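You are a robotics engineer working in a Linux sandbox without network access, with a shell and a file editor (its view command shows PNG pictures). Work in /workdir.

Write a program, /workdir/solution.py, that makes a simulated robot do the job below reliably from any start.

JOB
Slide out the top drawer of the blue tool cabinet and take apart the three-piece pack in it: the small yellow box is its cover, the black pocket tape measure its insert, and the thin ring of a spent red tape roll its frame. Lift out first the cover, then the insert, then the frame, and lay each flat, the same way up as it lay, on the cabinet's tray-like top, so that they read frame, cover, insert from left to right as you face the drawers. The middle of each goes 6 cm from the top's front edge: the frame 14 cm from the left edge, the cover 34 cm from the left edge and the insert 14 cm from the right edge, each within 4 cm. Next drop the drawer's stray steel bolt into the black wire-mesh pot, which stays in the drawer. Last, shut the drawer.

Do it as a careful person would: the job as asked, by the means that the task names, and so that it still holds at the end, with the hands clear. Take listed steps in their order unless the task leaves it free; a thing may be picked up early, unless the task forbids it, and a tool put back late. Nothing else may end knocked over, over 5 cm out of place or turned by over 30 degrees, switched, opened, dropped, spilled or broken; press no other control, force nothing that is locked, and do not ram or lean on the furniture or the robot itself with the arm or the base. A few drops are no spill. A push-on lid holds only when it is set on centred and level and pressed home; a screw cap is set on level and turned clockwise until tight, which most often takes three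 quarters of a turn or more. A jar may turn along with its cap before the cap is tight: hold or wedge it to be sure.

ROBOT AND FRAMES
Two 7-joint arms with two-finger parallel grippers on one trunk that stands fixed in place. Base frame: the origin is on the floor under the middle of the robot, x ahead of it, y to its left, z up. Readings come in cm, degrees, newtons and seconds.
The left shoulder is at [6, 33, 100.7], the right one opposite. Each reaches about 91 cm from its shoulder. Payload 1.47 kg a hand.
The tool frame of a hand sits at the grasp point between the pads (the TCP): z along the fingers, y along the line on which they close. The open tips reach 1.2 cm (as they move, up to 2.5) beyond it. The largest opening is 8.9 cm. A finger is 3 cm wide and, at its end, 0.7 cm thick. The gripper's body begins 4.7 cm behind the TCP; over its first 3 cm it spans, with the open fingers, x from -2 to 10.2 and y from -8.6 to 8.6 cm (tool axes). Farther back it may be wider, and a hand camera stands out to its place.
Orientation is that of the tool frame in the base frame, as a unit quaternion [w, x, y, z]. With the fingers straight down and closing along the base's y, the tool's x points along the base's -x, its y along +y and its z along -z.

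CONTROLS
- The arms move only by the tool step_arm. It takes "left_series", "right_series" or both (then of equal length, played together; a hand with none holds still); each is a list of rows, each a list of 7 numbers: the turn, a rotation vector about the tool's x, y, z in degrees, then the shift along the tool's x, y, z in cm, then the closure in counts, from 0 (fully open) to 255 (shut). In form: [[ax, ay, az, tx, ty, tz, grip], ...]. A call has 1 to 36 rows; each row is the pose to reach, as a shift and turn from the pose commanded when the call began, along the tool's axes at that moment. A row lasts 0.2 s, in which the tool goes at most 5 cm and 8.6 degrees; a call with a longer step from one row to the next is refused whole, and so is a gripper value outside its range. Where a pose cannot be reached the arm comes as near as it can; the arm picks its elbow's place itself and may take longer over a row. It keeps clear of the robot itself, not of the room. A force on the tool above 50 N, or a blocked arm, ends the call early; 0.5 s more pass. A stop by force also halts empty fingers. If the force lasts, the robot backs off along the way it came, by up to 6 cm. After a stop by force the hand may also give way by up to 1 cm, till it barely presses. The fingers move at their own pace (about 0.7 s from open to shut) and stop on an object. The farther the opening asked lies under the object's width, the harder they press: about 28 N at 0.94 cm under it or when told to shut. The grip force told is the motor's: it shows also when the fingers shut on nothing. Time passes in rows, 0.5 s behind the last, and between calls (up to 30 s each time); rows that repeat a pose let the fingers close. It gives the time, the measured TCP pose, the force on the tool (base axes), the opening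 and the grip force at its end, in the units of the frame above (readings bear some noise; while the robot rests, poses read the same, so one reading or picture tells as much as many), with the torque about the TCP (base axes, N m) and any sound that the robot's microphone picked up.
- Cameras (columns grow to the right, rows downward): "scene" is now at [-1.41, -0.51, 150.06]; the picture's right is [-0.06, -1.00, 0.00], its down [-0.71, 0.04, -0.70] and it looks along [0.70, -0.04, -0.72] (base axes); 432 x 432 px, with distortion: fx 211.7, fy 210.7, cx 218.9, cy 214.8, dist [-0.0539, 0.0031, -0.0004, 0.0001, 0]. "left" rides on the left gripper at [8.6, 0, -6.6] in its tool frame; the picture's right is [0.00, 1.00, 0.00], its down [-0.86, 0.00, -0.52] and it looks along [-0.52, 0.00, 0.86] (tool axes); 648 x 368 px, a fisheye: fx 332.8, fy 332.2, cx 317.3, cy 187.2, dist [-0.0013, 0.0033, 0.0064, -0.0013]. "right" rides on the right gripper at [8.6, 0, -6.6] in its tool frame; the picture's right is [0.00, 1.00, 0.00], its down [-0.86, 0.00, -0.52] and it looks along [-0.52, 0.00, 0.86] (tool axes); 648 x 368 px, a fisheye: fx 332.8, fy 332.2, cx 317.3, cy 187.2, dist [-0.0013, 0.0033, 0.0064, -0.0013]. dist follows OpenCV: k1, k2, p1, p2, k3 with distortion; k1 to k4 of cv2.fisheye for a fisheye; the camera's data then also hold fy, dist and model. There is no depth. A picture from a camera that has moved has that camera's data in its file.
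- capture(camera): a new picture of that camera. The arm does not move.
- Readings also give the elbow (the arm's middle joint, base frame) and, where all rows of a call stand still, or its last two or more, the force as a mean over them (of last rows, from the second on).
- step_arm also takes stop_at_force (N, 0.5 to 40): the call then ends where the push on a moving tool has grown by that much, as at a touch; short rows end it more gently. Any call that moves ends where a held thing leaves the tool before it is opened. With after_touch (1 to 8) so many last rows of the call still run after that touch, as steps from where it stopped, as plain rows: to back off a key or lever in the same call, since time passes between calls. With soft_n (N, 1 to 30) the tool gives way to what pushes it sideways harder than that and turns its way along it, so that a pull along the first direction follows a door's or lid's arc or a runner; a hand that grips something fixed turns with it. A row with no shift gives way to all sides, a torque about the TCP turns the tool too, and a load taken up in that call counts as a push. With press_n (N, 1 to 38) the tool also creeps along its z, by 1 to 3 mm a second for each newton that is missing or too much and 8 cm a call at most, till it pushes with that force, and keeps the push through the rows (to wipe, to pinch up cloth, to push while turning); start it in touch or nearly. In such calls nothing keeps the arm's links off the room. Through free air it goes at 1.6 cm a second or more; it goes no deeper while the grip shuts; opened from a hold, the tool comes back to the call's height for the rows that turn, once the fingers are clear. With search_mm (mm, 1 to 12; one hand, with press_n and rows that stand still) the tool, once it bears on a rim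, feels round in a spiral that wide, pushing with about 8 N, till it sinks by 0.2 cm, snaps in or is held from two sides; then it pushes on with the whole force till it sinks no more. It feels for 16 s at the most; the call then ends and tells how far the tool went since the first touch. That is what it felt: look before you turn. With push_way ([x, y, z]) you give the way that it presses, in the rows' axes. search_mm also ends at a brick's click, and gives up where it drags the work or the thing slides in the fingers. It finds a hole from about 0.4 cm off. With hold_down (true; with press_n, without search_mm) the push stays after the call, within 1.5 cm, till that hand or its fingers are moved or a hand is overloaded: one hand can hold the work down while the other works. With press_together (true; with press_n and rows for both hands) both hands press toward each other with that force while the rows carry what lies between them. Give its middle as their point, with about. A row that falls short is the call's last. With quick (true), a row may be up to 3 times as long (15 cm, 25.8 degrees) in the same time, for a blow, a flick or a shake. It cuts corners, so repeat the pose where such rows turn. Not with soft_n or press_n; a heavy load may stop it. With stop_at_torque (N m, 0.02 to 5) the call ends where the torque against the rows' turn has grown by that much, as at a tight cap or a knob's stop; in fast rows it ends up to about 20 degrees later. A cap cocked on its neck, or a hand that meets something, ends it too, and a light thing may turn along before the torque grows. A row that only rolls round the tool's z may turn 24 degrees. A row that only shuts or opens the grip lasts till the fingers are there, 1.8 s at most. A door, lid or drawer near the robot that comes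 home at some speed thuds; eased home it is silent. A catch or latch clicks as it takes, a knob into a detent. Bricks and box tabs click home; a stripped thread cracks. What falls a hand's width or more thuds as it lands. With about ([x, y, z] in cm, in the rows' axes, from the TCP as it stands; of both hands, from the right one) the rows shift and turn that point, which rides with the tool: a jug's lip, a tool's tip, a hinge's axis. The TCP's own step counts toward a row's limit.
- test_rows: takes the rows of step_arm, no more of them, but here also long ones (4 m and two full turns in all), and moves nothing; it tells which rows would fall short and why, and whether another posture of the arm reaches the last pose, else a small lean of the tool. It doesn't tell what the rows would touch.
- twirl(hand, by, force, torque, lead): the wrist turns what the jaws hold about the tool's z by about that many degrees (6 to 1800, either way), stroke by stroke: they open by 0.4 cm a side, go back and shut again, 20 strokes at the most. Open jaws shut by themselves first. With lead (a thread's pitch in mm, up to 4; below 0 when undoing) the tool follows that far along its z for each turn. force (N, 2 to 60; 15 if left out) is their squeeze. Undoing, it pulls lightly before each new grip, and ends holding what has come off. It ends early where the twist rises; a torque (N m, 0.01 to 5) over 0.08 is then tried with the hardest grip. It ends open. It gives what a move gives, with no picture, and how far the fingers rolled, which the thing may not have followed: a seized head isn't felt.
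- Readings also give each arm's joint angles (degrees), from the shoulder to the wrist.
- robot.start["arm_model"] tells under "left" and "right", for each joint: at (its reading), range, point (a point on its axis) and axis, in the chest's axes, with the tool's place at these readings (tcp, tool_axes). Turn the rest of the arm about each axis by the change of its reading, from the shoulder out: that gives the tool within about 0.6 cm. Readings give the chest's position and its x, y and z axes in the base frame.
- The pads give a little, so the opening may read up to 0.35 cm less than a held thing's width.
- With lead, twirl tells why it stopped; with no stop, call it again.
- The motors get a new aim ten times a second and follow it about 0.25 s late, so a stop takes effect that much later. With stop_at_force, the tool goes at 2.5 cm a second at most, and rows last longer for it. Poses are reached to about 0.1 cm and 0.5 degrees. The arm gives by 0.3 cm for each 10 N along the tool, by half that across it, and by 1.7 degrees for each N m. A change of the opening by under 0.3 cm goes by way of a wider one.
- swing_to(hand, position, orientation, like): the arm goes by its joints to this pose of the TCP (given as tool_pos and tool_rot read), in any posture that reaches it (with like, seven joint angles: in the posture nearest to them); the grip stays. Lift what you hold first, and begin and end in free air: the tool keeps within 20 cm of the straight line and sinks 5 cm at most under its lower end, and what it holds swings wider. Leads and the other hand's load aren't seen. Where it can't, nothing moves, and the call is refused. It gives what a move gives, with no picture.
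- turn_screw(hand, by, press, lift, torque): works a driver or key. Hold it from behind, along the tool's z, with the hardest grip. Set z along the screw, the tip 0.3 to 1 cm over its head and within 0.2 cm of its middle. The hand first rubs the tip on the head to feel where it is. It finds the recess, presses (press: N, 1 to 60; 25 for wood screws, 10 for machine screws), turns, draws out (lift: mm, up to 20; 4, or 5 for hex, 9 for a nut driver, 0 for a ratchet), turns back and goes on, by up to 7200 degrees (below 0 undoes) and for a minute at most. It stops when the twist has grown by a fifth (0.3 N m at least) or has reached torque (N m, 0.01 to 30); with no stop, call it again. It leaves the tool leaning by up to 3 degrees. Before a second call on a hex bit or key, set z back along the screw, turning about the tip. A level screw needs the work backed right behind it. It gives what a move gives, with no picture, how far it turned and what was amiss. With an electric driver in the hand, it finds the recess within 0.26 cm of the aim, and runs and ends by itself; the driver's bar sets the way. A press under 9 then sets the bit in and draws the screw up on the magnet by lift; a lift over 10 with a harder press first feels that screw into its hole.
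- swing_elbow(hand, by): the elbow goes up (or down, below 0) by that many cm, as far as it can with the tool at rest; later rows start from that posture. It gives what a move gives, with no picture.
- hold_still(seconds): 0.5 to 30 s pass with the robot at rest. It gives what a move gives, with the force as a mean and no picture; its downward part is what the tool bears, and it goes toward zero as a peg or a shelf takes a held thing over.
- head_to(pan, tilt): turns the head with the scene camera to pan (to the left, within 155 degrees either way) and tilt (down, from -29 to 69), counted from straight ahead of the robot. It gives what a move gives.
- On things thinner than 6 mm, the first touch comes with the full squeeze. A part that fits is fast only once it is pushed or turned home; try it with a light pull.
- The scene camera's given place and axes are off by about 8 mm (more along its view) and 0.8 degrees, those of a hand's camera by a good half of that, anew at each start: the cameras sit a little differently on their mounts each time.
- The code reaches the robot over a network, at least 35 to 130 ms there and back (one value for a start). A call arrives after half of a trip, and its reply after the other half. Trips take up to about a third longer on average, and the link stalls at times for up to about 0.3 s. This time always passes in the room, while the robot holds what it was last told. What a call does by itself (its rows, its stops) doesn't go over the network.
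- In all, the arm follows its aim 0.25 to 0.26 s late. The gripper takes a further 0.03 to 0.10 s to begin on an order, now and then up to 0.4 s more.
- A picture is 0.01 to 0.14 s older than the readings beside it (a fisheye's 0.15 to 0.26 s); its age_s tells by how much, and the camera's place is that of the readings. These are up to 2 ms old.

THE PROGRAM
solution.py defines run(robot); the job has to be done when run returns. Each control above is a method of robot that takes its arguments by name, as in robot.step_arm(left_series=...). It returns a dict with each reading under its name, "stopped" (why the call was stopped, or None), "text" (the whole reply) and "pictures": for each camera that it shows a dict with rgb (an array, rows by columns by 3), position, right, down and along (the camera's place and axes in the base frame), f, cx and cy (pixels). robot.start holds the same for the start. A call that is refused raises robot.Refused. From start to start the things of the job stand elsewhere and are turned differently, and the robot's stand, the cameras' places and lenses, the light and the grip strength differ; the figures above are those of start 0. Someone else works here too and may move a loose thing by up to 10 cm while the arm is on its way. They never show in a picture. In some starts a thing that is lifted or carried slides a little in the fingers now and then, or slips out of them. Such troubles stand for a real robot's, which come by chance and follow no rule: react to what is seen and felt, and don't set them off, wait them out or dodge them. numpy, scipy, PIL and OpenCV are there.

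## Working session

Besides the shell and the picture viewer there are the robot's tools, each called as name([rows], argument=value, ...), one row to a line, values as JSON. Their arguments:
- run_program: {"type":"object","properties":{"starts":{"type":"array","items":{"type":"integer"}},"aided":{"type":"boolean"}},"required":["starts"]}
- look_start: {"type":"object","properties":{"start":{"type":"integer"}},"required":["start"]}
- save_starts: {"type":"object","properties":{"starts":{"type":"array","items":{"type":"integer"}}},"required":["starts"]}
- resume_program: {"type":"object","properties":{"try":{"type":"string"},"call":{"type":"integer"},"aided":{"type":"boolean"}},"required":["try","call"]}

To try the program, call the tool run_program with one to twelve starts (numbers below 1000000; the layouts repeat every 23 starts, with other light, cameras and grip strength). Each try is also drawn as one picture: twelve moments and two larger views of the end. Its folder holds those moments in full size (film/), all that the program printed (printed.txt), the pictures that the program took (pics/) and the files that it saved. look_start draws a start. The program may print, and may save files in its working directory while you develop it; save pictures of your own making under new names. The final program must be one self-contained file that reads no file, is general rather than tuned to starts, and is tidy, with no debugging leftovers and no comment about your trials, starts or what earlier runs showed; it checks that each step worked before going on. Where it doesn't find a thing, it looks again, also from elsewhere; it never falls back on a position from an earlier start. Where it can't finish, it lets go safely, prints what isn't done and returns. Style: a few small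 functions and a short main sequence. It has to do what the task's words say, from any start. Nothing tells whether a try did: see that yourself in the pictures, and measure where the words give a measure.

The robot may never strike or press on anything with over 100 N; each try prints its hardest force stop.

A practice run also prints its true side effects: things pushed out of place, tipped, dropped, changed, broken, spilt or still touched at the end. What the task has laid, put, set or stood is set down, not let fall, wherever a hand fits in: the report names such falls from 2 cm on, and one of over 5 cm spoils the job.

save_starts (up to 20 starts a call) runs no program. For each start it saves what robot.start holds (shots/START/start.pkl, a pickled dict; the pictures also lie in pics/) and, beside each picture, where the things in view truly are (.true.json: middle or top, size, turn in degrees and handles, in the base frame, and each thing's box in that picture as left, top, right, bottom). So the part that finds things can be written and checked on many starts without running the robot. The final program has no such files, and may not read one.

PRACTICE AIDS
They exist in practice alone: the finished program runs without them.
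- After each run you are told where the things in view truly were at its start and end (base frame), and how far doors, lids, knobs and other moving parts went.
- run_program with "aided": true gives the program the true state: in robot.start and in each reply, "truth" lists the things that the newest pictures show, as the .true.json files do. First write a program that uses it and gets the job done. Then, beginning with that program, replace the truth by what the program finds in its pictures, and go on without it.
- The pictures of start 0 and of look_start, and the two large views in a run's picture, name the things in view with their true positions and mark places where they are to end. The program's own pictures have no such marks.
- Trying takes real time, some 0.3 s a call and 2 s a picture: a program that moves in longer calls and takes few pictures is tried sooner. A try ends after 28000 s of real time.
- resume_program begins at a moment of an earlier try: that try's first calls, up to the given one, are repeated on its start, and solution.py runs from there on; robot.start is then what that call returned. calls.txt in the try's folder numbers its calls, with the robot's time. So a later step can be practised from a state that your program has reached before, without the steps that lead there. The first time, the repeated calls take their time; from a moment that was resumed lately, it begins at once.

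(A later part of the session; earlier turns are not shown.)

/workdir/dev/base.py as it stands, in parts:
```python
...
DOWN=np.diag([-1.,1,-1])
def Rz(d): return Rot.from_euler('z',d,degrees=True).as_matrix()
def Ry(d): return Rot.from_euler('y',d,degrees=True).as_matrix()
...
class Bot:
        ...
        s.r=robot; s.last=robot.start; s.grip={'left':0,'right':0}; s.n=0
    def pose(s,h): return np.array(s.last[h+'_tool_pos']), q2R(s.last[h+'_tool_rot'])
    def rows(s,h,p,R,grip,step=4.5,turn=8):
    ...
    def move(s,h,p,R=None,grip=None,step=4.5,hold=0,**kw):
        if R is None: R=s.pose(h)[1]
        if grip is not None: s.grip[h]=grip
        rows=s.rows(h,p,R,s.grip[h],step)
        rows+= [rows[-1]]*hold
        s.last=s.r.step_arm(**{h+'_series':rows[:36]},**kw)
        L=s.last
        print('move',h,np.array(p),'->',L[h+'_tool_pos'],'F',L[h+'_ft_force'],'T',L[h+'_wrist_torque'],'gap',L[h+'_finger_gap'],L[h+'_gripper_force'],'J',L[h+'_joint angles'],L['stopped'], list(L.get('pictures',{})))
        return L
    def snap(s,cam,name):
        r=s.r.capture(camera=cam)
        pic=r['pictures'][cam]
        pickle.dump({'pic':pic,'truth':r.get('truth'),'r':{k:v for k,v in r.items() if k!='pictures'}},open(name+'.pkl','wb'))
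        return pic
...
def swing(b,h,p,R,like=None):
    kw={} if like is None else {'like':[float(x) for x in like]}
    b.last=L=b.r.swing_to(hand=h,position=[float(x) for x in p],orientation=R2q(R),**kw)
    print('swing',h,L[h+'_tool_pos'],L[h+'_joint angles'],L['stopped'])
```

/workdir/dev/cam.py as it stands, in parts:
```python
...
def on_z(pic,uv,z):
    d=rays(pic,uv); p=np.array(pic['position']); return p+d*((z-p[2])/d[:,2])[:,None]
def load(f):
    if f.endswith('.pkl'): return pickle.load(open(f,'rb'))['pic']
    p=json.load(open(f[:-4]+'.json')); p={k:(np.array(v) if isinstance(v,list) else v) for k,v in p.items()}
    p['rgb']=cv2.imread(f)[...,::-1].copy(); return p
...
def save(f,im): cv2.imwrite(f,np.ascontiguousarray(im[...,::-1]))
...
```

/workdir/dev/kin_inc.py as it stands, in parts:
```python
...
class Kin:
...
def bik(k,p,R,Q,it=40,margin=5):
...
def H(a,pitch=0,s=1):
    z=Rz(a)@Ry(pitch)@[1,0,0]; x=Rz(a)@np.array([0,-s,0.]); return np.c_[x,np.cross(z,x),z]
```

```bash
cd /workdir/dev; python - <<'EOF'
from cam import *
p=load('../shots/1/pics/000_scene.png'); print(on_z(p,[(222,407),(62,407),(385,422),(220,309),(0,0)],74))
p=load('../shots/2/pics/000_scene.png'); print(on_z(p,[(222,375),(62,391),(380,382),(220,288)],74))
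A=[load(f'../runs/008_start{s}/b.pkl')['rgb'] for s in (2,5,18)]
import glob
f=[cv2.imread(sorted(glob.glob(f'../runs/008_start{s}/film/*.png'))[-1])[...,::-1] for s in (2,5,18)]
print(f[0].shape)
f=[cv2.resize(x,(int(368*x.shape[1]/x.shape[0]),368)) for x in f]
save('../pics/t.png',np.vstack([np.hstack([a,b]) for a,b in zip(A,f)]))
EOF
```

```text
[[-1.09346389e+01 -8.84716377e-01  7.40000000e+01]
 [-1.38001212e+01  4.52546363e+01  7.40000000e+01]
 [-1.47933644e+01 -4.67791589e+01  7.40000000e+01]
 [ 1.58115776e+01  3.18442690e-01  7.40000000e+01]
 [-3.95820450e+03 -3.34279707e+03  7.40000000e+01]]
[[ -9.19346765  -0.93293295  74.        ]
 [-13.31986593  45.66506135  74.        ]
 [-13.47582271 -47.56176182  74.        ]
 [ 16.19944884  -1.03656735  74.        ]]
(400, 640, 3)
```

View /workdir/pics/t.png

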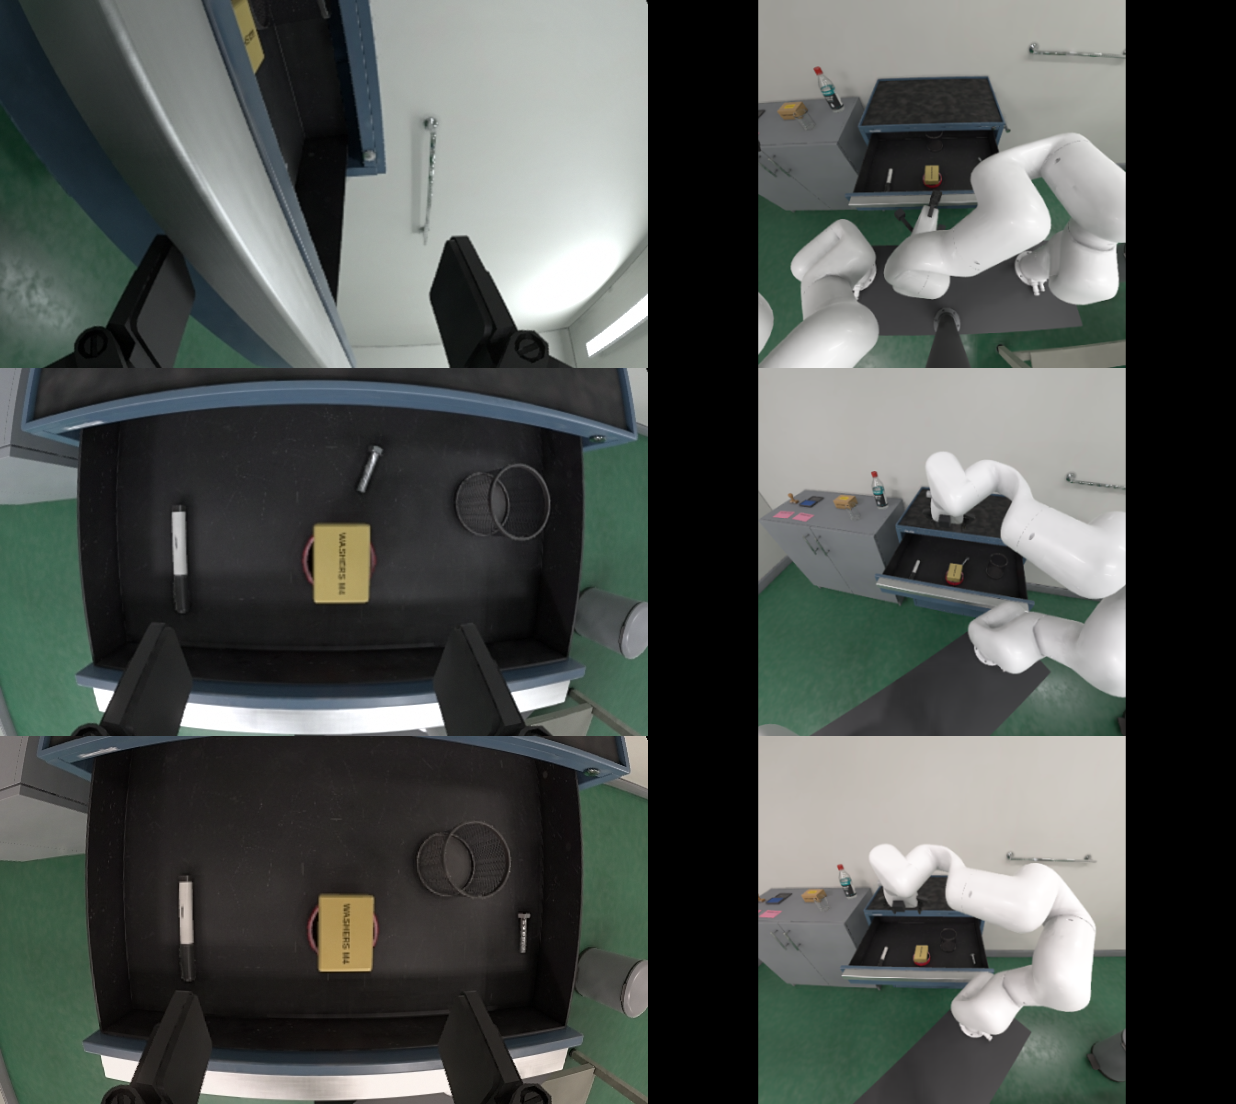

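```bash
cd /workdir/dev && grep -h -o "stopped in row.*" ../runs/00[67]_start0/printed.txt | sort -u; python - <<'EOF'
s=open('base.py').read()
s=s.replace("s.n=0\n","s.n=0; s.cmd={h:s.meas(h) for h in s.grip}\n")
s=s.replace("    def pose(s,h): return np","    def pose(s,h): return s.cmd[h]\n    def meas(s,h): return np")
s=s.replace("        L=s.last\n","        L=s.last\n        s.cmd[h]=s.meas(h) if L['stopped'] or 'soft_n' in kw or np.linalg.norm(s.meas(h)[0]-p)>1 else (np.array(p,float),R)\n")
s=s.replace("    print('swing'","    b.cmd[h]=b.meas(h)\n    print('swing'")
s=s.replace("print('move',h,np.array(p),'->',L[h+'_tool_pos']","print('move',h,np.array(p),'err',L[h+'_tool_pos']-np.array(p)").replace(", list(L.get('pictures',{})))",",L.get('sound',''))")
open('base.py','w').write(s)
EOF
cat > e2.py <<'EOF'
def run(robot):
    b=Bot(robot)
    T={t['name']:t for t in robot.start['truth']}
    top=T['tool cabinet top']; C=Rz(top['yaw']+90); o=np.array([*top['top'][:2],0])-C@[23,0,0]
    W=lambda u,v,z:o+C@np.array([u,v,z],float)
    sh=C.T@(np.array([6,-33,0])-o)
    k=Kin(robot.start,'right')
    rng=np.random.default_rng(0)
    def best(p,R,ref):
        Q,e=bik(k,p,R,ref+rng.normal(0,25,(60,7)),60); Q=Q[e<.1]
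        return Q[np.abs(Q-ref).sum(1).argmin()]
    F=lambda t,a=0: Rz(a)@Ry(-t)@Rz(180)@DOWN
    swing(b,'left',[28,42,124],F(20,0),[-20,-30,0,100,0,70,0])
    v=sh[1]+38; D=min(37.5,-sh[0]-3.3-8.5)
    R=C@H(0,0,-1)
    az=np.degrees(np.arctan2(*(W(-12,v,0)-[6,-33,0])[[1,0]]))
    q=best(W(-16,v,104),R,np.array([az+10,10,0,130,-115,75,55]))
    swing(b,'right',W(-16,v,104),R,q)
    b.move('right',W(-12,v,91.6),R,grip=90,hold=2)
    b.snap('right','a')
    b.move('right',W(-3.4,v,91.6),R,stop_at_force=8)
    b.move('right',W(-3.4,v,91.6),R,grip=255,hold=4)
    r=b.move('right',W(-3.4-20,v,91.6),R,step=1.5,soft_n=6)
    b.move('right',b.pose('right')[0],grip=90,hold=3)
    b.move('right',b.pose('right')[0]+C@[-5,0,0])
    b.move('right',b.pose('right')[0]+[0,0,18],grip=255)
    p=W(-20+4,5,104); R=C@F(0)
    az=np.degrees(np.arctan2(*(p-[6,-33,0])[[1,0]]))
    swing(b,'right',p,R,best(p,R,np.array([az,0,0,110,0,70,50])))
    b.move('right',W(-20+5,5,92.5),R,stop_at_force=8)
    r=b.move('right',W(-D+2.5,5,92.5),R,step=1,stop_at_force=12)
    print(r['text'])
    b.move('right',b.pose('right')[0]+C@[1.5,0,0])
    b.move('right',b.pose('right')[0]+[0,0,10])
    b.move('right',W(-D+17,0,113),C@F(25),grip=0,hold=3)
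    b.snap('right','b')
    r=robot.capture(camera='right')
    D=[t['now'] for t in r['truth'] if t['name'].startswith('top')][0]
    print('TRUTH drawer',D)
    for t in r['truth']:
        if 'size' in t and 'centre' in t: print('TRUTH',t['name'],C.T@(t['centre']-o)+[D,0,0],(t['yaw']-top['yaw']-90)%360,t['size'])
EOF
cat base.py kin_inc.py e2.py > ../solution.py
```

```text
stopped in row 1 (right hand): the force on the tool changed by as much as was asked; the commanded pose now lies on the row's line, as far along as the tool got []
stopped in row 2 (right hand): the force on the tool changed by as much as was asked; the commanded pose now lies on the row's line, as far along as the tool got []
stopped in row 3 (right hand): the force on the tool passed its limit at 73 N (the readings are from after the stop); the commanded pose is now the measured one []
stopped in row 5 (right hand): the force on the tool changed by as much as was asked; the commanded pose now lies on the row's line, as far along as the tool got []
```

run_program(starts=[2], aided=true)

```text
start 2: the program ran to its end; ended at 45 s after 18 calls; force stops 0; side effects: none; picture: runs/009_start2/film.png
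truly, at the start (base frame, cm): top tool cabinet drawer middle [76.2, 5.0, 85.2], slid to 0.0 (shut 0.0, open 37.5); tool cabinet top top [86.8, 5.0, 96.0], turned -90.0 degrees
truly, at the end (base frame, cm): top tool cabinet drawer middle [38.7, 5.0, 85.2], slid to 37.5 (shut 0.0, open 37.5); washer box middle [40.5, 5.0, 86.0], turned -180.0 degrees; tool cabinet top top [86.8, 5.0, 96.0], turned -90.0 degrees; spent tape roll middle [40.4, 5.0, 82.9], turned 180.0 degrees; bolt middle [50.3, -18.9, 82.8], turned 21.0 degrees; pen pot middle [62.1, 4.0, 86.8], turned 155.0 degrees; marker pen middle [40.4, 25.0, 82.8], turned -180.0 degrees
truly, parts that move: top tool cabinet drawer slides from 0 (shut) to 375 (open) mm: 0 at the start, 0 to 375 on the way, 375 at the end; second tool cabinet drawer slides from 0 (shut) to 375 (open) mm: 0 at the start, 0 to 0 on the way, 0 at the end; third tool cabinet drawer slides from 0 (shut) to 375 (open) mm: 0 at the start, 0 to 0 on the way, 0 at the end
 137.7, -100.6, 94.7, 65.7] None 
move right [ 35.37   4.98 109.59] err [-0.07 -0.21  0.34] F [-0.4, 0.6, -0.9] T [-0.01, 0.02, -0.03] gap 0.0 20.8 J [56.5, -9.3, 23.9, 137.9, -93.7, 80.3, 40.3] None 
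swing right [47.86, 10.04, 103.94] [45.4, 25.9, 0.6, 70.4, -0.4, 83.6, 46.0] None
move right [48.8 10.  92.5] err [-0.08 -0.2   0.02] F [-0.8, -0.1, 0.9] T [-0.03, -0.01, -0.01] gap 0.0 20.4 J [44.4, 28.1, 0.8, 86.0, -0.6, 65.9, 45.4] None 
move right [28.8 10.  92.5] err [ 1.   -0.16  0.13] F [1.5, -0.5, 0.1] T [-0.02, 0.01, 0.0] gap 0.0 20.0 J [53.6, 6.1, 7.6, 116.6, -0.8, 57.2, 61.6] stopped in row 20 (right hand): the force on the tool changed by as much as was asked; the commanded pose now lies on the row's line, as far along as the tool got 
time_s: 41.4
left_tool_pos: [28.0, 42.04, 123.98]
left_tool_rot: [0.001, 0.985, 0.001, 0.173]
left_ft_force: [0.5, 0.6, 0.6]
left_wrist_torque: [-0.02, 0.04, 0.01]
left_finger_gap: 8.87
left_gripper_force: 0.1
left_joint angles: [-23.7, -49.9, -3.6, 115.3, 6.0, 96.6, -24.8]
left_elbow: [-11.52, 25.78, 123.72]
right_tool_pos: [29.8, 9.84, 92.63]
right_tool_rot: [-0.002, 1.0, -0.001, 0.0]
right_ft_force: [1.5, -0.5, 0.1]
right_wrist_torque: [-0.02, 0.01, 0.0]
right_finger_gap: 0.0
right_gripper_force: 20.0
right_joint angles: [53.6, 6.1, 7.6, 116.6, -0.8, 57.2, 61.6]
right_elbow: [10.58, -25.98, 129.17]
right joints allow a turn about the tool's z of: [110.0, -240.0]
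chest position: [-0.01, 0.01, 100.7]
chest axes: [[1.0, 0.0, 0.0], [0.0, 1.0, 0.0], [0.0, 0.0, 1.0]]
head pan, tilt: [-1.4, 56.1]
stopped in row 20 (right hand): the force on the tool changed by as much as was asked; the commanded pose now lies on the row's line, as far along as the tool got
move right [31.3   9.84 92.63] err [-0.07  0.06 -0.03] F [0.1, -0.6, 0.7] T [0.01, 0.03, -0.04] gap 0.0 20.7 J [52.7, 7.5, 7.1, 115.0, -1.0, 57.4, 60.2] None 
move right [ 31.3    9.84 102.63] err [-0.2   0.1  -0.04] F [-1.0, 0.8, -0.2] T [-0.01, 0.01, 0.0] gap 0.0 20.6 J [52.1, 3.4, 7.8, 103.3, -0.5, 73.1, 60.1] None 
move right [ 43.3   5.  113. ] err [-0.14  0.33  0.06] F [0.1, -0.1, -0.5] T [-0.02, -0.01, 0.0] gap 8.9 0.0 J [48.4, -1.4, 5.3, 98.1, -21.1, 69.5, 58.7] None 
TRUTH drawer 37.5
TRUTH washer box [14.2  0.  86. ] 180.0 [8.5, 6.0, 3.0]
TRUTH spent tape roll [14.1  0.  82.9] 180.0 [8.5, 8.5, 2.0]
TRUTH bolt [ 24.  -23.9  82.8] 21.0 [5.8, 2.0, 1.7]
TRUTH pen pot [35.8 -1.  86.8] 155.0 [8.0, 8.0, 9.8]
TRUTH marker pen [14.1 20.  82.8] 180.0 [13.5, 2.0, 1.8]
```

```bash
cd /workdir/dev && cat > quiet.py <<'EOF'
import builtins
_log=open('log.txt','w')
def print(*a,**k): builtins.print(*a,file=_log,flush=True)
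EOF
cat quiet.py base.py kin_inc.py e2.py > ../solution.py
```

```text
(no output)
```

run_program(starts=[1,3,4,6,7,8,9,10,11,12], aided=true)

```text
start 1: the program ran to its end; ended at 44 s after 18 calls; force stops 0; side effects: none; picture: runs/010_start1/film.png
truly, at the start (base frame, cm): top tool cabinet drawer middle [81.2, 5.0, 85.2], slid to 0.0 (shut 0.0, open 37.5); tool cabinet top top [91.8, 5.0, 96.0], turned -90.0 degrees
truly, at the end (base frame, cm): top tool cabinet drawer middle [43.7, 5.0, 85.2], slid to 37.5 (shut 0.0, open 37.5); washer box middle [45.5, 5.0, 86.0], turned -180.0 degrees; tool cabinet top top [91.8, 5.0, 96.0], turned -90.0 degrees; spent tape roll middle [45.4, 5.0, 82.9], turned -180.0 degrees; bolt middle [39.9, -9.7, 82.8], turned 113.0 degrees; pen pot middle [59.6, -9.5, 86.8], turned 165.0 degrees; marker pen middle [45.4, 25.0, 82.8], turned -180.0 degrees
truly, parts that move: top tool cabinet drawer slides from 0 (shut) to 375 (open) mm: 0 at the start, 0 to 375 on the way, 375 at the end; second tool cabinet drawer slides from 0 (shut) to 375 (open) mm: 0 at the start, 0 to 0 on the way, 0 at the end; third tool cabinet drawer slides from 0 (shut) to 375 (open) mm: 0 at the start, 0 to 0 on the way, 0 at the end

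start 3: the program ran to its end; ended at 44 s after 18 calls; force stops 0; side effects: none; picture: runs/010_start3/film.png
truly, at the start (base frame, cm): top tool cabinet drawer middle [81.2, 5.0, 85.2], slid to 0.0 (shut 0.0, open 37.5); tool cabinet top top [91.8, 5.0, 96.0], turned -90.0 degrees
truly, at the end (base frame, cm): top tool cabinet drawer middle [43.7, 5.0, 85.2], slid to 37.5 (shut 0.0, open 37.5); washer box middle [45.5, 5.0, 86.0], turned 180.0 degrees; tool cabinet top top [91.8, 5.0, 96.0], turned -90.0 degrees; spent tape roll middle [45.4, 5.0, 82.9], turned 180.0 degrees; bolt middle [58.7, -17.7, 82.8], turned -103.0 degrees; pen pot middle [44.2, -16.0, 86.8], turned -96.0 degrees; marker pen middle [45.4, 25.0, 82.8], turned 180.0 degrees
truly, parts that move: top tool cabinet drawer slides from 0 (shut) to 375 (open) mm: 0 at the start, 0 to 375 on the way, 375 at the end; second tool cabinet drawer slides from 0 (shut) to 375 (open) mm: 0 at the start, 0 to 0 on the way, 0 at the end; third tool cabinet drawer slides from 0 (shut) to 375 (open) mm: 0 at the start, 0 to 0 on the way, 0 at the end

start 4: the program ran to its end; ended at 46 s after 18 calls; force stops 0; side effects: none; picture: runs/010_start4/film.png
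truly, at the start (base frame, cm): top tool cabinet drawer middle [81.2, 5.0, 85.2], slid to 0.0 (shut 0.0, open 37.5); tool cabinet top top [91.8, 5.0, 96.0], turned -90.0 degrees
truly, at the end (base frame, cm): top tool cabinet drawer middle [43.7, 5.0, 85.2], slid to 37.5 (shut 0.0, open 37.5); washer box middle [45.5, 5.0, 86.0], turned 180.0 degrees; tool cabinet top top [91.8, 5.0, 96.0], turned -90.0 degrees; spent tape roll middle [45.4, 5.0, 82.9], turned 180.0 degrees; bolt middle [64.9, -9.6, 82.8], turned 81.0 degrees; pen pot middle [63.5, -21.0, 86.8], turned 89.0 degrees; marker pen middle [45.4, 25.0, 82.8], turned 180.0 degrees
truly, parts that move: top tool cabinet drawer slides from 0 (shut) to 375 (open) mm: 0 at the start, 0 to 375 on the way, 375 at the end; second tool cabinet drawer slides from 0 (shut) to 375 (open) mm: 0 at the start, 0 to 0 on the way, 0 at the end; third tool cabinet drawer slides from 0 (shut) to 375 (open) mm: 0 at the start, 0 to 0 on the way, 0 at the end

start 6: the program ran to its end; ended at 44 s after 18 calls; force stops 0; side effects: none; picture: runs/010_start6/film.png
truly, at the start (base frame, cm): top tool cabinet drawer middle [86.2, 0.0, 85.2], slid to 0.0 (shut 0.0, open 37.5); tool cabinet top top [96.8, 0.0, 96.0], turned -90.0 degrees
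truly, at the end (base frame, cm): top tool cabinet drawer middle [48.7, 0.0, 85.2], slid to 37.5 (shut 0.0, open 37.5); washer box middle [50.5, 0.0, 86.0], turned 180.0 degrees; tool cabinet top top [96.8, 0.0, 96.0], turned -90.0 degrees; spent tape roll middle [50.4, 0.0, 82.9], turned 180.0 degrees; bolt middle [71.8, -18.3, 82.8], turned -81.0 degrees; pen pot middle [62.2, 3.2, 86.8], turned 114.0 degrees; marker pen middle [50.4, 20.0, 82.8], turned 180.0 degrees
truly, parts that move: top tool cabinet drawer slides from 0 (shut) to 375 (open) mm: 0 at the start, 0 to 375 on the way, 375 at the end; second tool cabinet drawer slides from 0 (shut) to 375 (open) mm: 0 at the start, 0 to 0 on the way, 0 at the end; third tool cabinet drawer slides from 0 (shut) to 375 (open) mm: 0 at the start, 0 to 0 on the way, 0 at the end

start 7: the program ran to its end; ended at 44 s after 18 calls; force stops 0; side effects: none; picture: runs/010_start7/film.png
truly, at the start (base frame, cm): top tool cabinet drawer middle [81.2, 0.0, 85.2], slid to 0.0 (shut 0.0, open 37.5); tool cabinet top top [91.8, 0.0, 96.0], turned -90.0 degrees
truly, at the end (base frame, cm): top tool cabinet drawer middle [43.7, 0.0, 85.2], slid to 37.5 (shut 0.0, open 37.5); washer box middle [45.5, 0.0, 86.0], turned 180.0 degrees; tool cabinet top top [91.8, 0.0, 96.0], turned -90.0 degrees; spent tape roll middle [45.4, 0.0, 82.9], turned 180.0 degrees; bolt middle [36.4, -22.3, 82.8], turned -71.0 degrees; pen pot middle [56.9, -25.2, 86.8], turned 21.0 degrees; marker pen middle [45.4, 20.0, 82.8], turned 180.0 degrees
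truly, parts that move: top tool cabinet drawer slides from 0 (shut) to 375 (open) mm: 0 at the start, 0 to 375 on the way, 375 at the end; second tool cabinet drawer slides from 0 (shut) to 375 (open) mm: 0 at the start, 0 to 0 on the way, 0 at the end; third tool cabinet drawer slides from 0 (shut) to 375 (open) mm: 0 at the start, 0 to 0 on the way, 0 at the end

start 8: the program ran to its end; ended at 45 s after 18 calls; force stops 0; side effects: none; picture: runs/010_start8/film.png
truly, at the start (base frame, cm): top tool cabinet drawer middle [76.2, 0.0, 85.2], slid to 0.0 (shut 0.0, open 37.5); tool cabinet top top [86.8, 0.0, 96.0], turned -90.0 degrees
truly, at the end (base frame, cm): top tool cabinet drawer middle [38.7, 0.0, 85.2], slid to 37.5 (shut 0.0, open 37.5); washer box middle [40.5, 0.0, 86.0], turned 180.0 degrees; tool cabinet top top [86.8, 0.0, 96.0], turned -90.0 degrees; spent tape roll middle [40.4, 0.0, 82.9], turned 180.0 degrees; bolt middle [34.4, -23.4, 82.8], turned -150.0 degrees; pen pot middle [60.4, -25.4, 86.8], turned -83.0 degrees; marker pen middle [40.4, 20.0, 82.8], turned 180.0 degrees
truly, parts that move: top tool cabinet drawer slides from 0 (shut) to 375 (open) mm: 0 at the start, 0 to 375 on the way, 375 at the end; second tool cabinet drawer slides from 0 (shut) to 375 (open) mm: 0 at the start, 0 to 0 on the way, 0 at the end; third tool cabinet drawer slides from 0 (shut) to 375 (open) mm: 0 at the start, 0 to 0 on the way, 0 at the end

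start 9: the program ran to its end; ended at 43 s after 18 calls; force stops 0; side effects: none; picture: runs/010_start9/film.png
truly, at the start (base frame, cm): top tool cabinet drawer middle [76.2, 10.0, 85.2], slid to 0.0 (shut 0.0, open 37.5); tool cabinet top top [86.8, 10.0, 96.0], turned -90.0 degrees
truly, at the end (base frame, cm): top tool cabinet drawer middle [38.7, 10.0, 85.2], slid to 37.5 (shut 0.0, open 37.5); washer box middle [40.5, 10.0, 86.0], turned 180.0 degrees; tool cabinet top top [86.8, 10.0, 96.0], turned -90.0 degrees; spent tape roll middle [40.4, 10.0, 82.9], turned 180.0 degrees; bolt middle [38.0, 2.5, 82.8], turned -158.0 degrees; pen pot middle [58.9, 3.1, 86.8], turned 98.0 degrees; marker pen middle [40.4, 30.0, 82.8], turned 180.0 degrees
truly, parts that move: top tool cabinet drawer slides from 0 (shut) to 375 (open) mm: 0 at the start, 0 to 375 on the way, 375 at the end; second tool cabinet drawer slides from 0 (shut) to 375 (open) mm: 0 at the start, 0 to 0 on the way, 0 at the end; third tool cabinet drawer slides from 0 (shut) to 375 (open) mm: 0 at the start, 0 to 0 on the way, 0 at the end

start 10: the program ran to its end; ended at 44 s after 18 calls; force stops 0; side effects: none; picture: runs/010_start10/film.png
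truly, at the start (base frame, cm): top tool cabinet drawer middle [81.2, 5.0, 85.2], slid to 0.0 (shut 0.0, open 37.5); tool cabinet top top [91.8, 5.0, 96.0], turned -90.0 degrees
truly, at the end (base frame, cm): top tool cabinet drawer middle [43.7, 5.0, 85.2], slid to 37.5 (shut 0.0, open 37.5); washer box middle [45.5, 5.0, 86.0], turned 180.0 degrees; tool cabinet top top [91.8, 5.0, 96.0], turned -90.0 degrees; spent tape roll middle [45.4, 5.0, 82.9], turned 180.0 degrees; bolt middle [42.3, -20.4, 82.8], turned 112.0 degrees; pen pot middle [62.2, -20.0, 86.8], turned 81.0 degrees; marker pen middle [45.4, 25.0, 82.8], turned 180.0 degrees
truly, parts that move: top tool cabinet drawer slides from 0 (shut) to 375 (open) mm: 0 at the start, 0 to 375 on the way, 375 at the end; second tool cabinet drawer slides from 0 (shut) to 375 (open) mm: 0 at the start, 0 to 0 on the way, 0 at the end; third tool cabinet drawer slides from 0 (shut) to 375 (open) mm: 0 at the start, 0 to 0 on the way, 0 at the end

start 11: the program ran to its end; ended at 43 s after 18 calls; force stops 0; side effects: none; picture: runs/010_start11/film.png
truly, at the start (base frame, cm): top tool cabinet drawer middle [81.2, 5.0, 85.2], slid to 0.0 (shut 0.0, open 37.5); tool cabinet top top [91.8, 5.0, 96.0], turned -90.0 degrees
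truly, at the end (base frame, cm): top tool cabinet drawer middle [43.7, 5.0, 85.2], slid to 37.5 (shut 0.0, open 37.5); washer box middle [45.5, 5.0, 86.0], turned 180.0 degrees; tool cabinet top top [91.8, 5.0, 96.0], turned -90.0 degrees; spent tape roll middle [45.4, 5.0, 82.9], turned 180.0 degrees; bolt middle [44.2, -5.8, 82.8], turned -142.0 degrees; pen pot middle [62.4, -19.7, 86.8], turned 125.0 degrees; marker pen middle [45.4, 25.0, 82.8], turned 180.0 degrees
truly, parts that move: top tool cabinet drawer slides from 0 (shut) to 375 (open) mm: 0 at the start, 0 to 375 on the way, 375 at the end; second tool cabinet drawer slides from 0 (shut) to 375 (open) mm: 0 at the start, 0 to 0 on the way, 0 at the end; third tool cabinet drawer slides from 0 (shut) to 375 (open) mm: 0 at the start, 0 to 0 on the way, 0 at the end

start 12: the program ran to its end; ended at 44 s after 18 calls; force stops 0; side effects: none; picture: runs/010_start12/film.png
truly, at the start (base frame, cm): top tool cabinet drawer middle [76.2, 5.0, 85.2], slid to 0.0 (shut 0.0, open 37.5); tool cabinet top top [86.8, 5.0, 96.0], turned -90.0 degrees
truly, at the end (base frame, cm): top tool cabinet drawer middle [38.7, 5.0, 85.2], slid to 37.5 (shut 0.0, open 37.5); washer box middle [40.5, 5.0, 86.0], turned 180.0 degrees; tool cabinet top top [86.8, 5.0, 96.0], turned -90.0 degrees; spent tape roll middle [40.4, 5.0, 82.9], turned 180.0 degrees; bolt middle [41.9, -18.7, 82.8], turned -132.0 degrees; pen pot middle [62.8, 1.6, 86.8], turned -54.0 degrees; marker pen middle [40.4, 25.0, 82.8], turned 180.0 degrees
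truly, parts that move: top tool cabinet drawer slides from 0 (shut) to 375 (open) mm: 0 at the start, 0 to 375 on the way, 375 at the end; second tool cabinet drawer slides from 0 (shut) to 375 (open) mm: 0 at the start, 0 to 0 on the way, 0 at the end; third tool cabinet drawer slides from 0 (shut) to 375 (open) mm: 0 at the start, 0 to 0 on the way, 0 at the end
```

run_program(starts=[13,14,15,16,17,19,20,21,22], aided=true)

```text
start 13: the program ran to its end; ended at 48 s after 18 calls; force stops 0; side effects: none; picture: runs/011_start13/film.png
truly, at the start (base frame, cm): top tool cabinet drawer middle [81.2, 0.0, 85.2], slid to 0.0 (shut 0.0, open 37.5); tool cabinet top top [91.8, 0.0, 96.0], turned -90.0 degrees
truly, at the end (base frame, cm): top tool cabinet drawer middle [43.7, 0.0, 85.2], slid to 37.5 (shut 0.0, open 37.5); washer box middle [45.5, 0.0, 86.0], turned 180.0 degrees; tool cabinet top top [91.8, 0.0, 96.0], turned -90.0 degrees; spent tape roll middle [45.4, 0.0, 82.9], turned 180.0 degrees; pen pot middle [65.4, -9.4, 86.8], turned -16.0 degrees; marker pen middle [45.4, 20.0, 82.8], turned 180.0 degrees
truly, parts that move: top tool cabinet drawer slides from 0 (shut) to 375 (open) mm: 0 at the start, 0 to 375 on the way, 375 at the end; second tool cabinet drawer slides from 0 (shut) to 375 (open) mm: 0 at the start, 0 to 0 on the way, 0 at the end; third tool cabinet drawer slides from 0 (shut) to 375 (open) mm: 0 at the start, 0 to 0 on the way, 0 at the end

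start 14: the program ran to its end; ended at 44 s after 18 calls; force stops 0; side effects: none; picture: runs/011_start14/film.png
truly, at the start (base frame, cm): top tool cabinet drawer middle [76.2, 5.0, 85.2], slid to 0.0 (shut 0.0, open 37.5); tool cabinet top top [86.8, 5.0, 96.0], turned -90.0 degrees
truly, at the end (base frame, cm): top tool cabinet drawer middle [38.7, 5.0, 85.2], slid to 37.5 (shut 0.0, open 37.5); washer box middle [40.5, 5.0, 86.0], turned 180.0 degrees; tool cabinet top top [86.8, 5.0, 96.0], turned -90.0 degrees; spent tape roll middle [40.4, 5.0, 82.9], turned 180.0 degrees; bolt middle [37.2, -18.1, 82.8], turned -21.0 degrees; pen pot middle [62.8, 3.5, 86.8], turned 139.0 degrees; marker pen middle [40.4, 25.0, 82.8], turned 180.0 degrees
truly, parts that move: top tool cabinet drawer slides from 0 (shut) to 375 (open) mm: 0 at the start, 0 to 375 on the way, 375 at the end; second tool cabinet drawer slides from 0 (shut) to 375 (open) mm: 0 at the start, 0 to 0 on the way, 0 at the end; third tool cabinet drawer slides from 0 (shut) to 375 (open) mm: 0 at the start, 0 to 0 on the way, 0 at the end

start 15: the program ran to its end; ended at 45 s after 18 calls; force stops 0; side effects: none; picture: runs/011_start15/film.png
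truly, at the start (base frame, cm): top tool cabinet drawer middle [81.2, 5.0, 85.2], slid to 0.0 (shut 0.0, open 37.5); tool cabinet top top [91.8, 5.0, 96.0], turned -90.0 degrees
truly, at the end (base frame, cm): top tool cabinet drawer middle [43.7, 5.0, 85.2], slid to 37.5 (shut 0.0, open 37.5); washer box middle [45.5, 5.0, 86.0], turned -180.0 degrees; tool cabinet top top [91.8, 5.0, 96.0], turned -90.0 degrees; spent tape roll middle [45.4, 5.0, 82.9], turned 180.0 degrees; bolt middle [36.0, -6.8, 82.8], turned 114.0 degrees; pen pot middle [53.6, -11.0, 86.8], turned -6.0 degrees; marker pen middle [45.4, 25.0, 82.8], turned -180.0 degrees
truly, parts that move: top tool cabinet drawer slides from 0 (shut) to 375 (open) mm: 0 at the start, 0 to 375 on the way, 375 at the end; second tool cabinet drawer slides from 0 (shut) to 375 (open) mm: 0 at the start, 0 to 0 on the way, 0 at the end; third tool cabinet drawer slides from 0 (shut) to 375 (open) mm: 0 at the start, 0 to 0 on the way, 0 at the end

start 16: the program ran to its end; ended at 46 s after 18 calls; force stops 0; side effects: none; picture: runs/011_start16/film.png
truly, at the start (base frame, cm): top tool cabinet drawer middle [76.2, 5.0, 85.2], slid to 0.0 (shut 0.0, open 37.5); tool cabinet top top [86.8, 5.0, 96.0], turned -90.0 degrees
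truly, at the end (base frame, cm): top tool cabinet drawer middle [38.7, 5.0, 85.2], slid to 37.5 (shut 0.0, open 37.5); washer box middle [40.5, 5.0, 86.0], turned 180.0 degrees; tool cabinet top top [86.8, 5.0, 96.0], turned -90.0 degrees; spent tape roll middle [40.4, 5.0, 82.9], turned 180.0 degrees; bolt middle [34.9, -16.4, 82.8], turned 59.0 degrees; pen pot middle [55.6, -15.3, 86.8], turned 93.0 degrees; marker pen middle [40.4, 25.0, 82.8], turned 180.0 degrees
truly, parts that move: top tool cabinet drawer slides from 0 (shut) to 375 (open) mm: 0 at the start, 0 to 375 on the way, 375 at the end; second tool cabinet drawer slides from 0 (shut) to 375 (open) mm: 0 at the start, 0 to 0 on the way, 0 at the end; third tool cabinet drawer slides from 0 (shut) to 375 (open) mm: 0 at the start, 0 to 0 on the way, 0 at the end

start 17: the program ran to its end; ended at 45 s after 18 calls; force stops 0; side effects: none; picture: runs/011_start17/film.png
truly, at the start (base frame, cm): top tool cabinet drawer middle [81.2, 5.0, 85.2], slid to 0.0 (shut 0.0, open 37.5); tool cabinet top top [91.8, 5.0, 96.0], turned -90.0 degrees
truly, at the end (base frame, cm): top tool cabinet drawer middle [43.7, 5.0, 85.2], slid to 37.5 (shut 0.0, open 37.5); washer box middle [45.5, 5.0, 86.0], turned 180.0 degrees; tool cabinet top top [91.8, 5.0, 96.0], turned -90.0 degrees; spent tape roll middle [45.4, 5.0, 82.9], turned 180.0 degrees; bolt middle [46.2, -21.2, 82.8], turned 130.0 degrees; pen pot middle [68.9, -3.2, 86.8], turned 67.0 degrees; marker pen middle [45.4, 25.0, 82.8], turned 180.0 degrees
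truly, parts that move: top tool cabinet drawer slides from 0 (shut) to 375 (open) mm: 0 at the start, 0 to 375 on the way, 375 at the end; second tool cabinet drawer slides from 0 (shut) to 375 (open) mm: 0 at the start, 0 to 0 on the way, 0 at the end; third tool cabinet drawer slides from 0 (shut) to 375 (open) mm: 0 at the start, 0 to 0 on the way, 0 at the end

start 19: the program ran to its end; ended at 40 s after 18 calls; force stops 0; side effects: none; picture: runs/011_start19/film.png
truly, at the start (base frame, cm): top tool cabinet drawer middle [60.9, -60.9, 85.2], slid to 0.0 (shut 0.0, open 37.5); tool cabinet top top [68.4, -68.4, 96.0], turned -135.0 degrees
truly, at the end (base frame, cm): top tool cabinet drawer middle [36.1, -36.1, 85.2], slid to 35.17 (shut 0.0, open 37.5); washer box middle [37.4, -37.4, 86.0], turned 135.0 degrees; tool cabinet top top [68.4, -68.4, 96.0], turned -135.0 degrees; spent tape roll middle [37.3, -37.3, 82.9], turned 135.0 degrees; bolt middle [45.3, -41.5, 82.8], turned 168.0 degrees; pen pot middle [44.4, -55.8, 86.8], turned 167.0 degrees; marker pen middle [51.4, -23.1, 82.8], turned 135.0 degrees
truly, parts that move: top tool cabinet drawer slides from 0 (shut) to 375 (open) mm: 0 at the start, 0 to 351.7 on the way, 351.7 at the end; second tool cabinet drawer slides from 0 (shut) to 375 (open) mm: 0 at the start, 0 to 0 on the way, 0 at the end; third tool cabinet drawer slides from 0 (shut) to 375 (open) mm: 0 at the start, 0 to 0 on the way, 0 at the end

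start 20: the program ran to its end; ended at 45 s after 18 calls; force stops 0; side effects: none; picture: runs/011_start20/film.png
truly, at the start (base frame, cm): top tool cabinet drawer middle [76.2, 5.0, 85.2], slid to 0.0 (shut 0.0, open 37.5); tool cabinet top top [86.8, 5.0, 96.0], turned -90.0 degrees
truly, at the end (base frame, cm): top tool cabinet drawer middle [38.7, 5.0, 85.2], slid to 37.5 (shut 0.0, open 37.5); washer box middle [40.5, 5.0, 86.0], turned 180.0 degrees; tool cabinet top top [86.8, 5.0, 96.0], turned -90.0 degrees; spent tape roll middle [40.4, 5.0, 82.9], turned 180.0 degrees; bolt middle [45.7, -5.5, 82.8], turned 158.0 degrees; pen pot middle [56.1, 1.4, 86.8], turned 61.0 degrees; marker pen middle [40.4, 25.0, 82.8], turned 180.0 degrees
truly, parts that move: top tool cabinet drawer slides from 0 (shut) to 375 (open) mm: 0 at the start, 0 to 375 on the way, 375 at the end; second tool cabinet drawer slides from 0 (shut) to 375 (open) mm: 0 at the start, 0 to 0 on the way, 0 at the end; third tool cabinet drawer slides from 0 (shut) to 375 (open) mm: 0 at the start, 0 to 0 on the way, 0 at the end

start 21: the program ran to its end; ended at 44 s after 18 calls; force stops 0; side effects: none; picture: runs/011_start21/film.png
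truly, at the start (base frame, cm): top tool cabinet drawer middle [86.2, 0.0, 85.2], slid to 0.0 (shut 0.0, open 37.5); tool cabinet top top [96.8, 0.0, 96.0], turned -90.0 degrees
truly, at the end (base frame, cm): top tool cabinet drawer middle [48.7, 0.0, 85.2], slid to 37.5 (shut 0.0, open 37.5); washer box middle [50.5, 0.0, 86.0], turned 180.0 degrees; tool cabinet top top [96.8, 0.0, 96.0], turned -90.0 degrees; spent tape roll middle [50.4, 0.0, 82.9], turned 180.0 degrees; bolt middle [40.4, 6.4, 82.8], turned 117.0 degrees; pen pot middle [70.3, -10.7, 86.8], turned -136.0 degrees; marker pen middle [50.4, 20.0, 82.8], turned 180.0 degrees
truly, parts that move: top tool cabinet drawer slides from 0 (shut) to 375 (open) mm: 0 at the start, 0 to 375 on the way, 375 at the end; second tool cabinet drawer slides from 0 (shut) to 375 (open) mm: 0 at the start, 0 to 0 on the way, 0 at the end; third tool cabinet drawer slides from 0 (shut) to 375 (open) mm: 0 at the start, 0 to 0 on the way, 0 at the end

start 22: the program ran to its end; ended at 45 s after 18 calls; force stops 0; side effects: none; picture: runs/011_start22/film.png
truly, at the start (base frame, cm): top tool cabinet drawer middle [81.2, 0.0, 85.2], slid to 0.0 (shut 0.0, open 37.5); tool cabinet top top [91.8, 0.0, 96.0], turned -90.0 degrees
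truly, at the end (base frame, cm): top tool cabinet drawer middle [43.7, 0.0, 85.2], slid to 37.5 (shut 0.0, open 37.5); washer box middle [45.5, 0.0, 86.0], turned 180.0 degrees; tool cabinet top top [91.8, 0.0, 96.0], turned -90.0 degrees; spent tape roll middle [45.4, 0.0, 82.9], turned 180.0 degrees; bolt middle [36.7, -11.2, 82.8], turned -111.0 degrees; pen pot middle [65.4, -12.6, 86.8], turned 41.0 degrees; marker pen middle [45.4, 20.0, 82.8], turned 180.0 degrees
truly, parts that move: top tool cabinet drawer slides from 0 (shut) to 375 (open) mm: 0 at the start, 0 to 375 on the way, 375 at the end; second tool cabinet drawer slides from 0 (shut) to 375 (open) mm: 0 at the start, 0 to 0 on the way, 0 at the end; third tool cabinet drawer slides from 0 (shut) to 375 (open) mm: 0 at the start, 0 to 0 on the way, 0 at the end
```

```bash
cd /workdir/dev; python - <<'EOF'
from cam import *
import glob,re
fs={}
for f in sorted(glob.glob('../runs/0*_start*/b.pkl')):
    if int(f.split('/')[2][:3])>=9: fs[int(re.search(r'start(\d+)',f).group(1))]=f
ims=[]
for s in sorted(fs):
    d=pickle.load(open(fs[s],'rb')); T={t['name']:t for t in d['truth']}
    top=T['tool cabinet top']; a=np.radians(top['yaw']+90); C=np.array([[np.cos(a),-np.sin(a)],[np.sin(a),np.cos(a)]]); o=top['top'][:2]-C@[23,0]
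    g=lambda n:(C.T@(T[n]['centre'][:2]-o)).round(1) if n in T else None
    print(s,'front',(C.T@o).round(1),'D',T['top tool cabinet drawer']['now'],'bolt',g('bolt'),round((T['bolt']['yaw']-top['yaw']-90)%360) if 'bolt' in T else '','pot',g('pen pot'))
    im=d['pic']['rgb'].copy(); cv2.putText(im,str(s),(5,30),0,1,(255,255,0),2); ims.append(cv2.resize(im,None,fx=.66,fy=.66,interpolation=cv2.INTER_AREA))
save('../pics/t.png',np.vstack([np.hstack(ims[i:i+4]) for i in range(0,20,4)]))
EOF
```

```text
1 front [68.8  5. ] D 37.5 bolt [-28.9 -14.7] 113 pot [ -9.2 -14.5]
2 front [63.8  5. ] D 37.5 bolt [-13.5 -23.9] 21 pot [-1.7 -1. ]
3 front [68.8  5. ] D 37.5 bolt [-10.1 -22.7] 257 pot [-24.6 -21. ]
4 front [68.8  5. ] D 37.5 bolt [ -3.9 -14.6] 81 pot [ -5.3 -26. ]
6 front [73.8  0. ] D 37.5 bolt [ -2.  -18.3] 279 pot [-11.6   3.2]
7 front [68.8  0. ] D 37.5 bolt [-32.4 -22.3] 289 pot [-11.9 -25.2]
8 front [63.8  0. ] D 37.5 bolt [-29.4 -23.4] 210 pot [ -3.4 -25.4]
9 front [63.8 10. ] D 37.5 bolt [-25.8  -7.5] 202 pot [-4.9 -6.9]
10 front [68.8  5. ] D 37.5 bolt [-26.5 -25.4] 112 pot [ -6.6 -25. ]
11 front [68.8  5. ] D 37.5 bolt [-24.6 -10.8] 218 pot [ -6.4 -24.7]
12 front [63.8  5. ] D 37.5 bolt [-21.9 -23.7] 228 pot [-1.  -3.4]
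13 front [68.8  0. ] D 37.5 bolt None  pot [-3.4 -9.4]
14 front [63.8  5. ] D 37.5 bolt [-26.6 -23.1] 339 pot [-1.  -1.5]
15 front [68.8  5. ] D 37.5 bolt [-32.8 -11.8] 114 pot [-15.2 -16. ]
16 front [63.8  5. ] D 37.5 bolt [-28.9 -21.4] 59 pot [ -8.2 -20.3]
17 front [68.8  5. ] D 37.5 bolt [-22.6 -26.2] 130 pot [ 0.1 -8.2]
19 front [73.7 -0. ] D 35.17 bolt [-12.4   2.7] 213 pot [-2.9 -8.1]
20 front [63.8  5. ] D 37.5 bolt [-18.1 -10.5] 158 pot [-7.7 -3.6]
21 front [73.8  0. ] D 37.5 bolt [-33.4   6.4] 117 pot [ -3.5 -10.7]
22 front [68.8  0. ] D 37.5 bolt [-32.1 -11.2] 249 pot [ -3.4 -12.6]
```

View /workdir/pics/t.png

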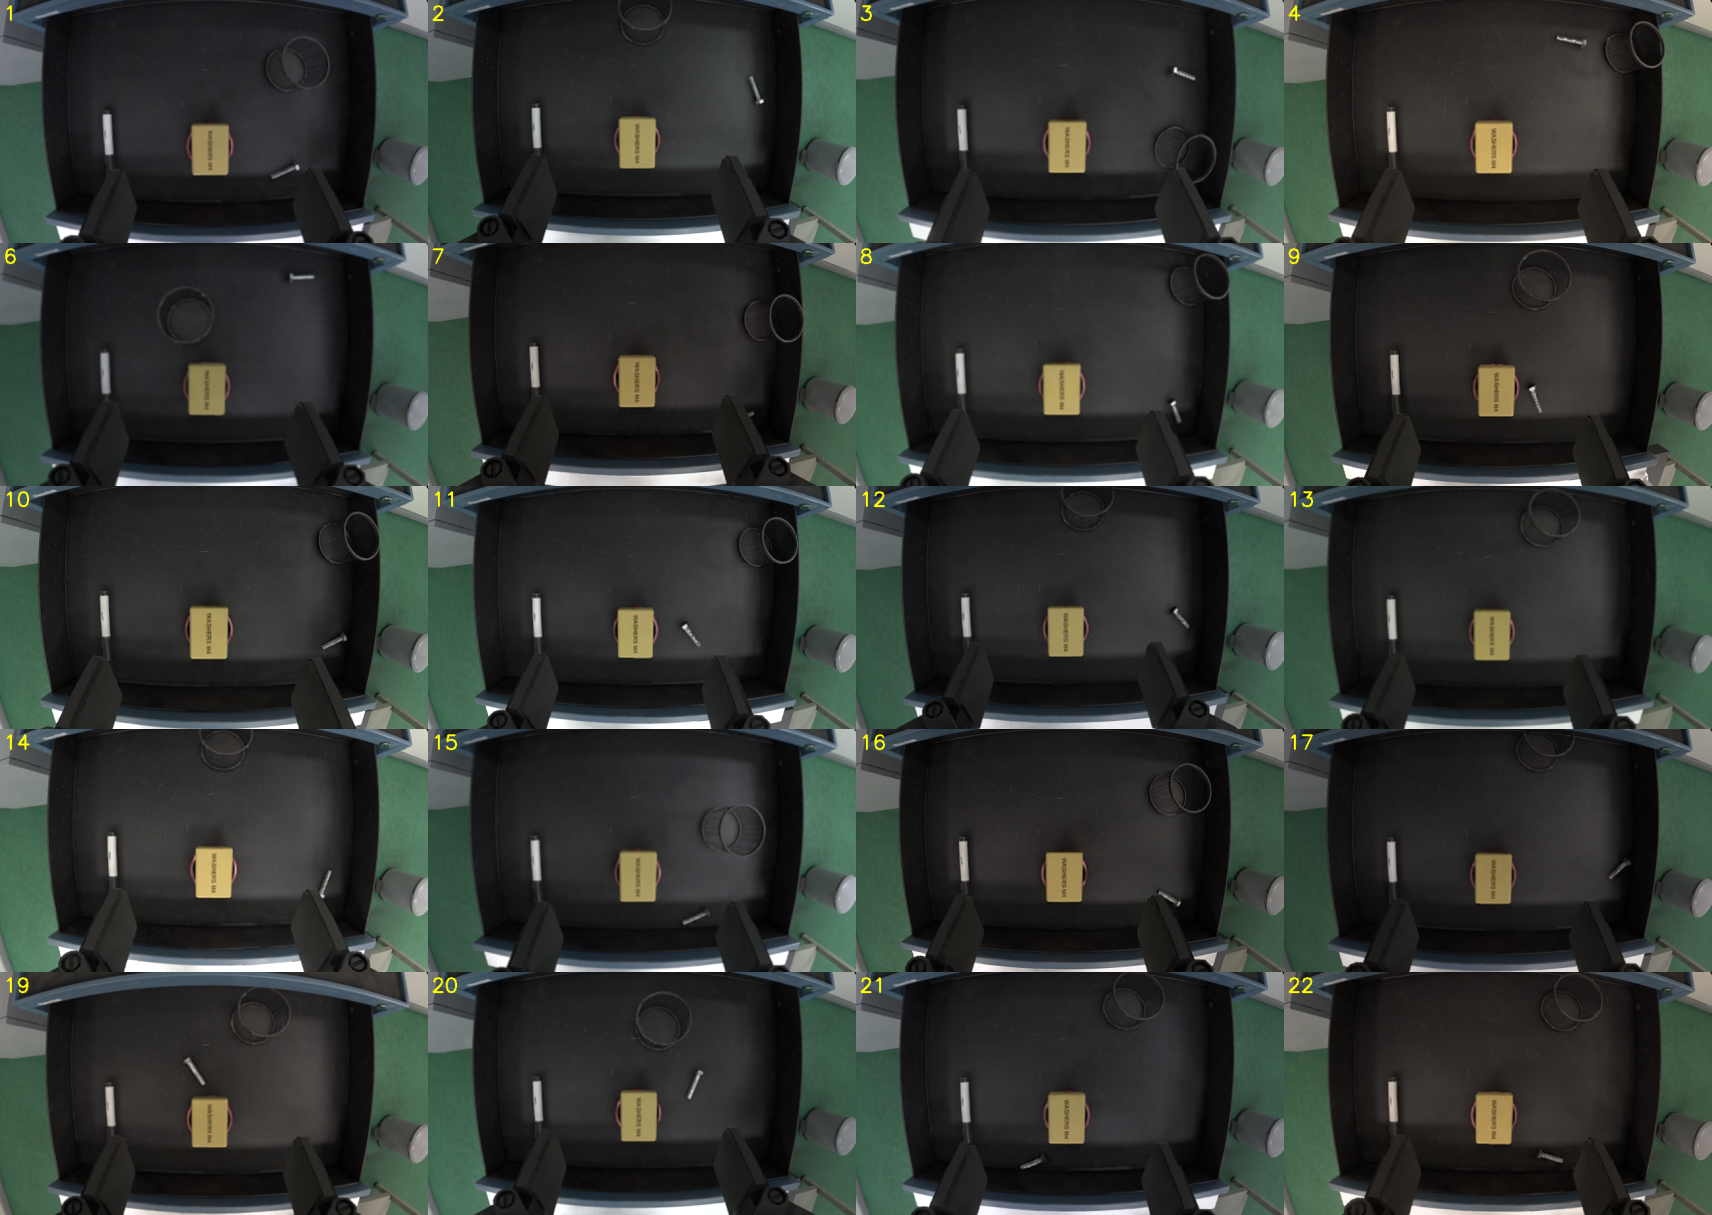

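```bash
cd /workdir/dev && cat > e3.py <<'EOF'
def run(robot):
    b=Bot(robot)
    F=lambda t,a=0: Rz(a)@Ry(-t)@Rz(180)@DOWN
    # left hand upright, right camera looks at it from the right, level
    swing(b,'left',[42,14,112],F(0,0),[30,0,0,90,0,90,30])
    Rc=F(121,90)
    cam=np.array([42,-16,121.]); p=cam-Rc@[8.6,0,-6.6]
    print(Rc@[-.52,0,.86],p)
    swing(b,'right',p,Rc)
    for n,a in enumerate([0,90]):
        for g in [0,60,150,255]:
            b.move('left',[42,14,112],F(0,a),grip=g,hold=5)
            pic=b.snap('right',f'h{n}_{g}')
            b.snap('left',f'l{n}_{g}')
EOF
cat quiet.py base.py kin_inc.py e3.py > ../solution.py
```

```text
(no output)
```

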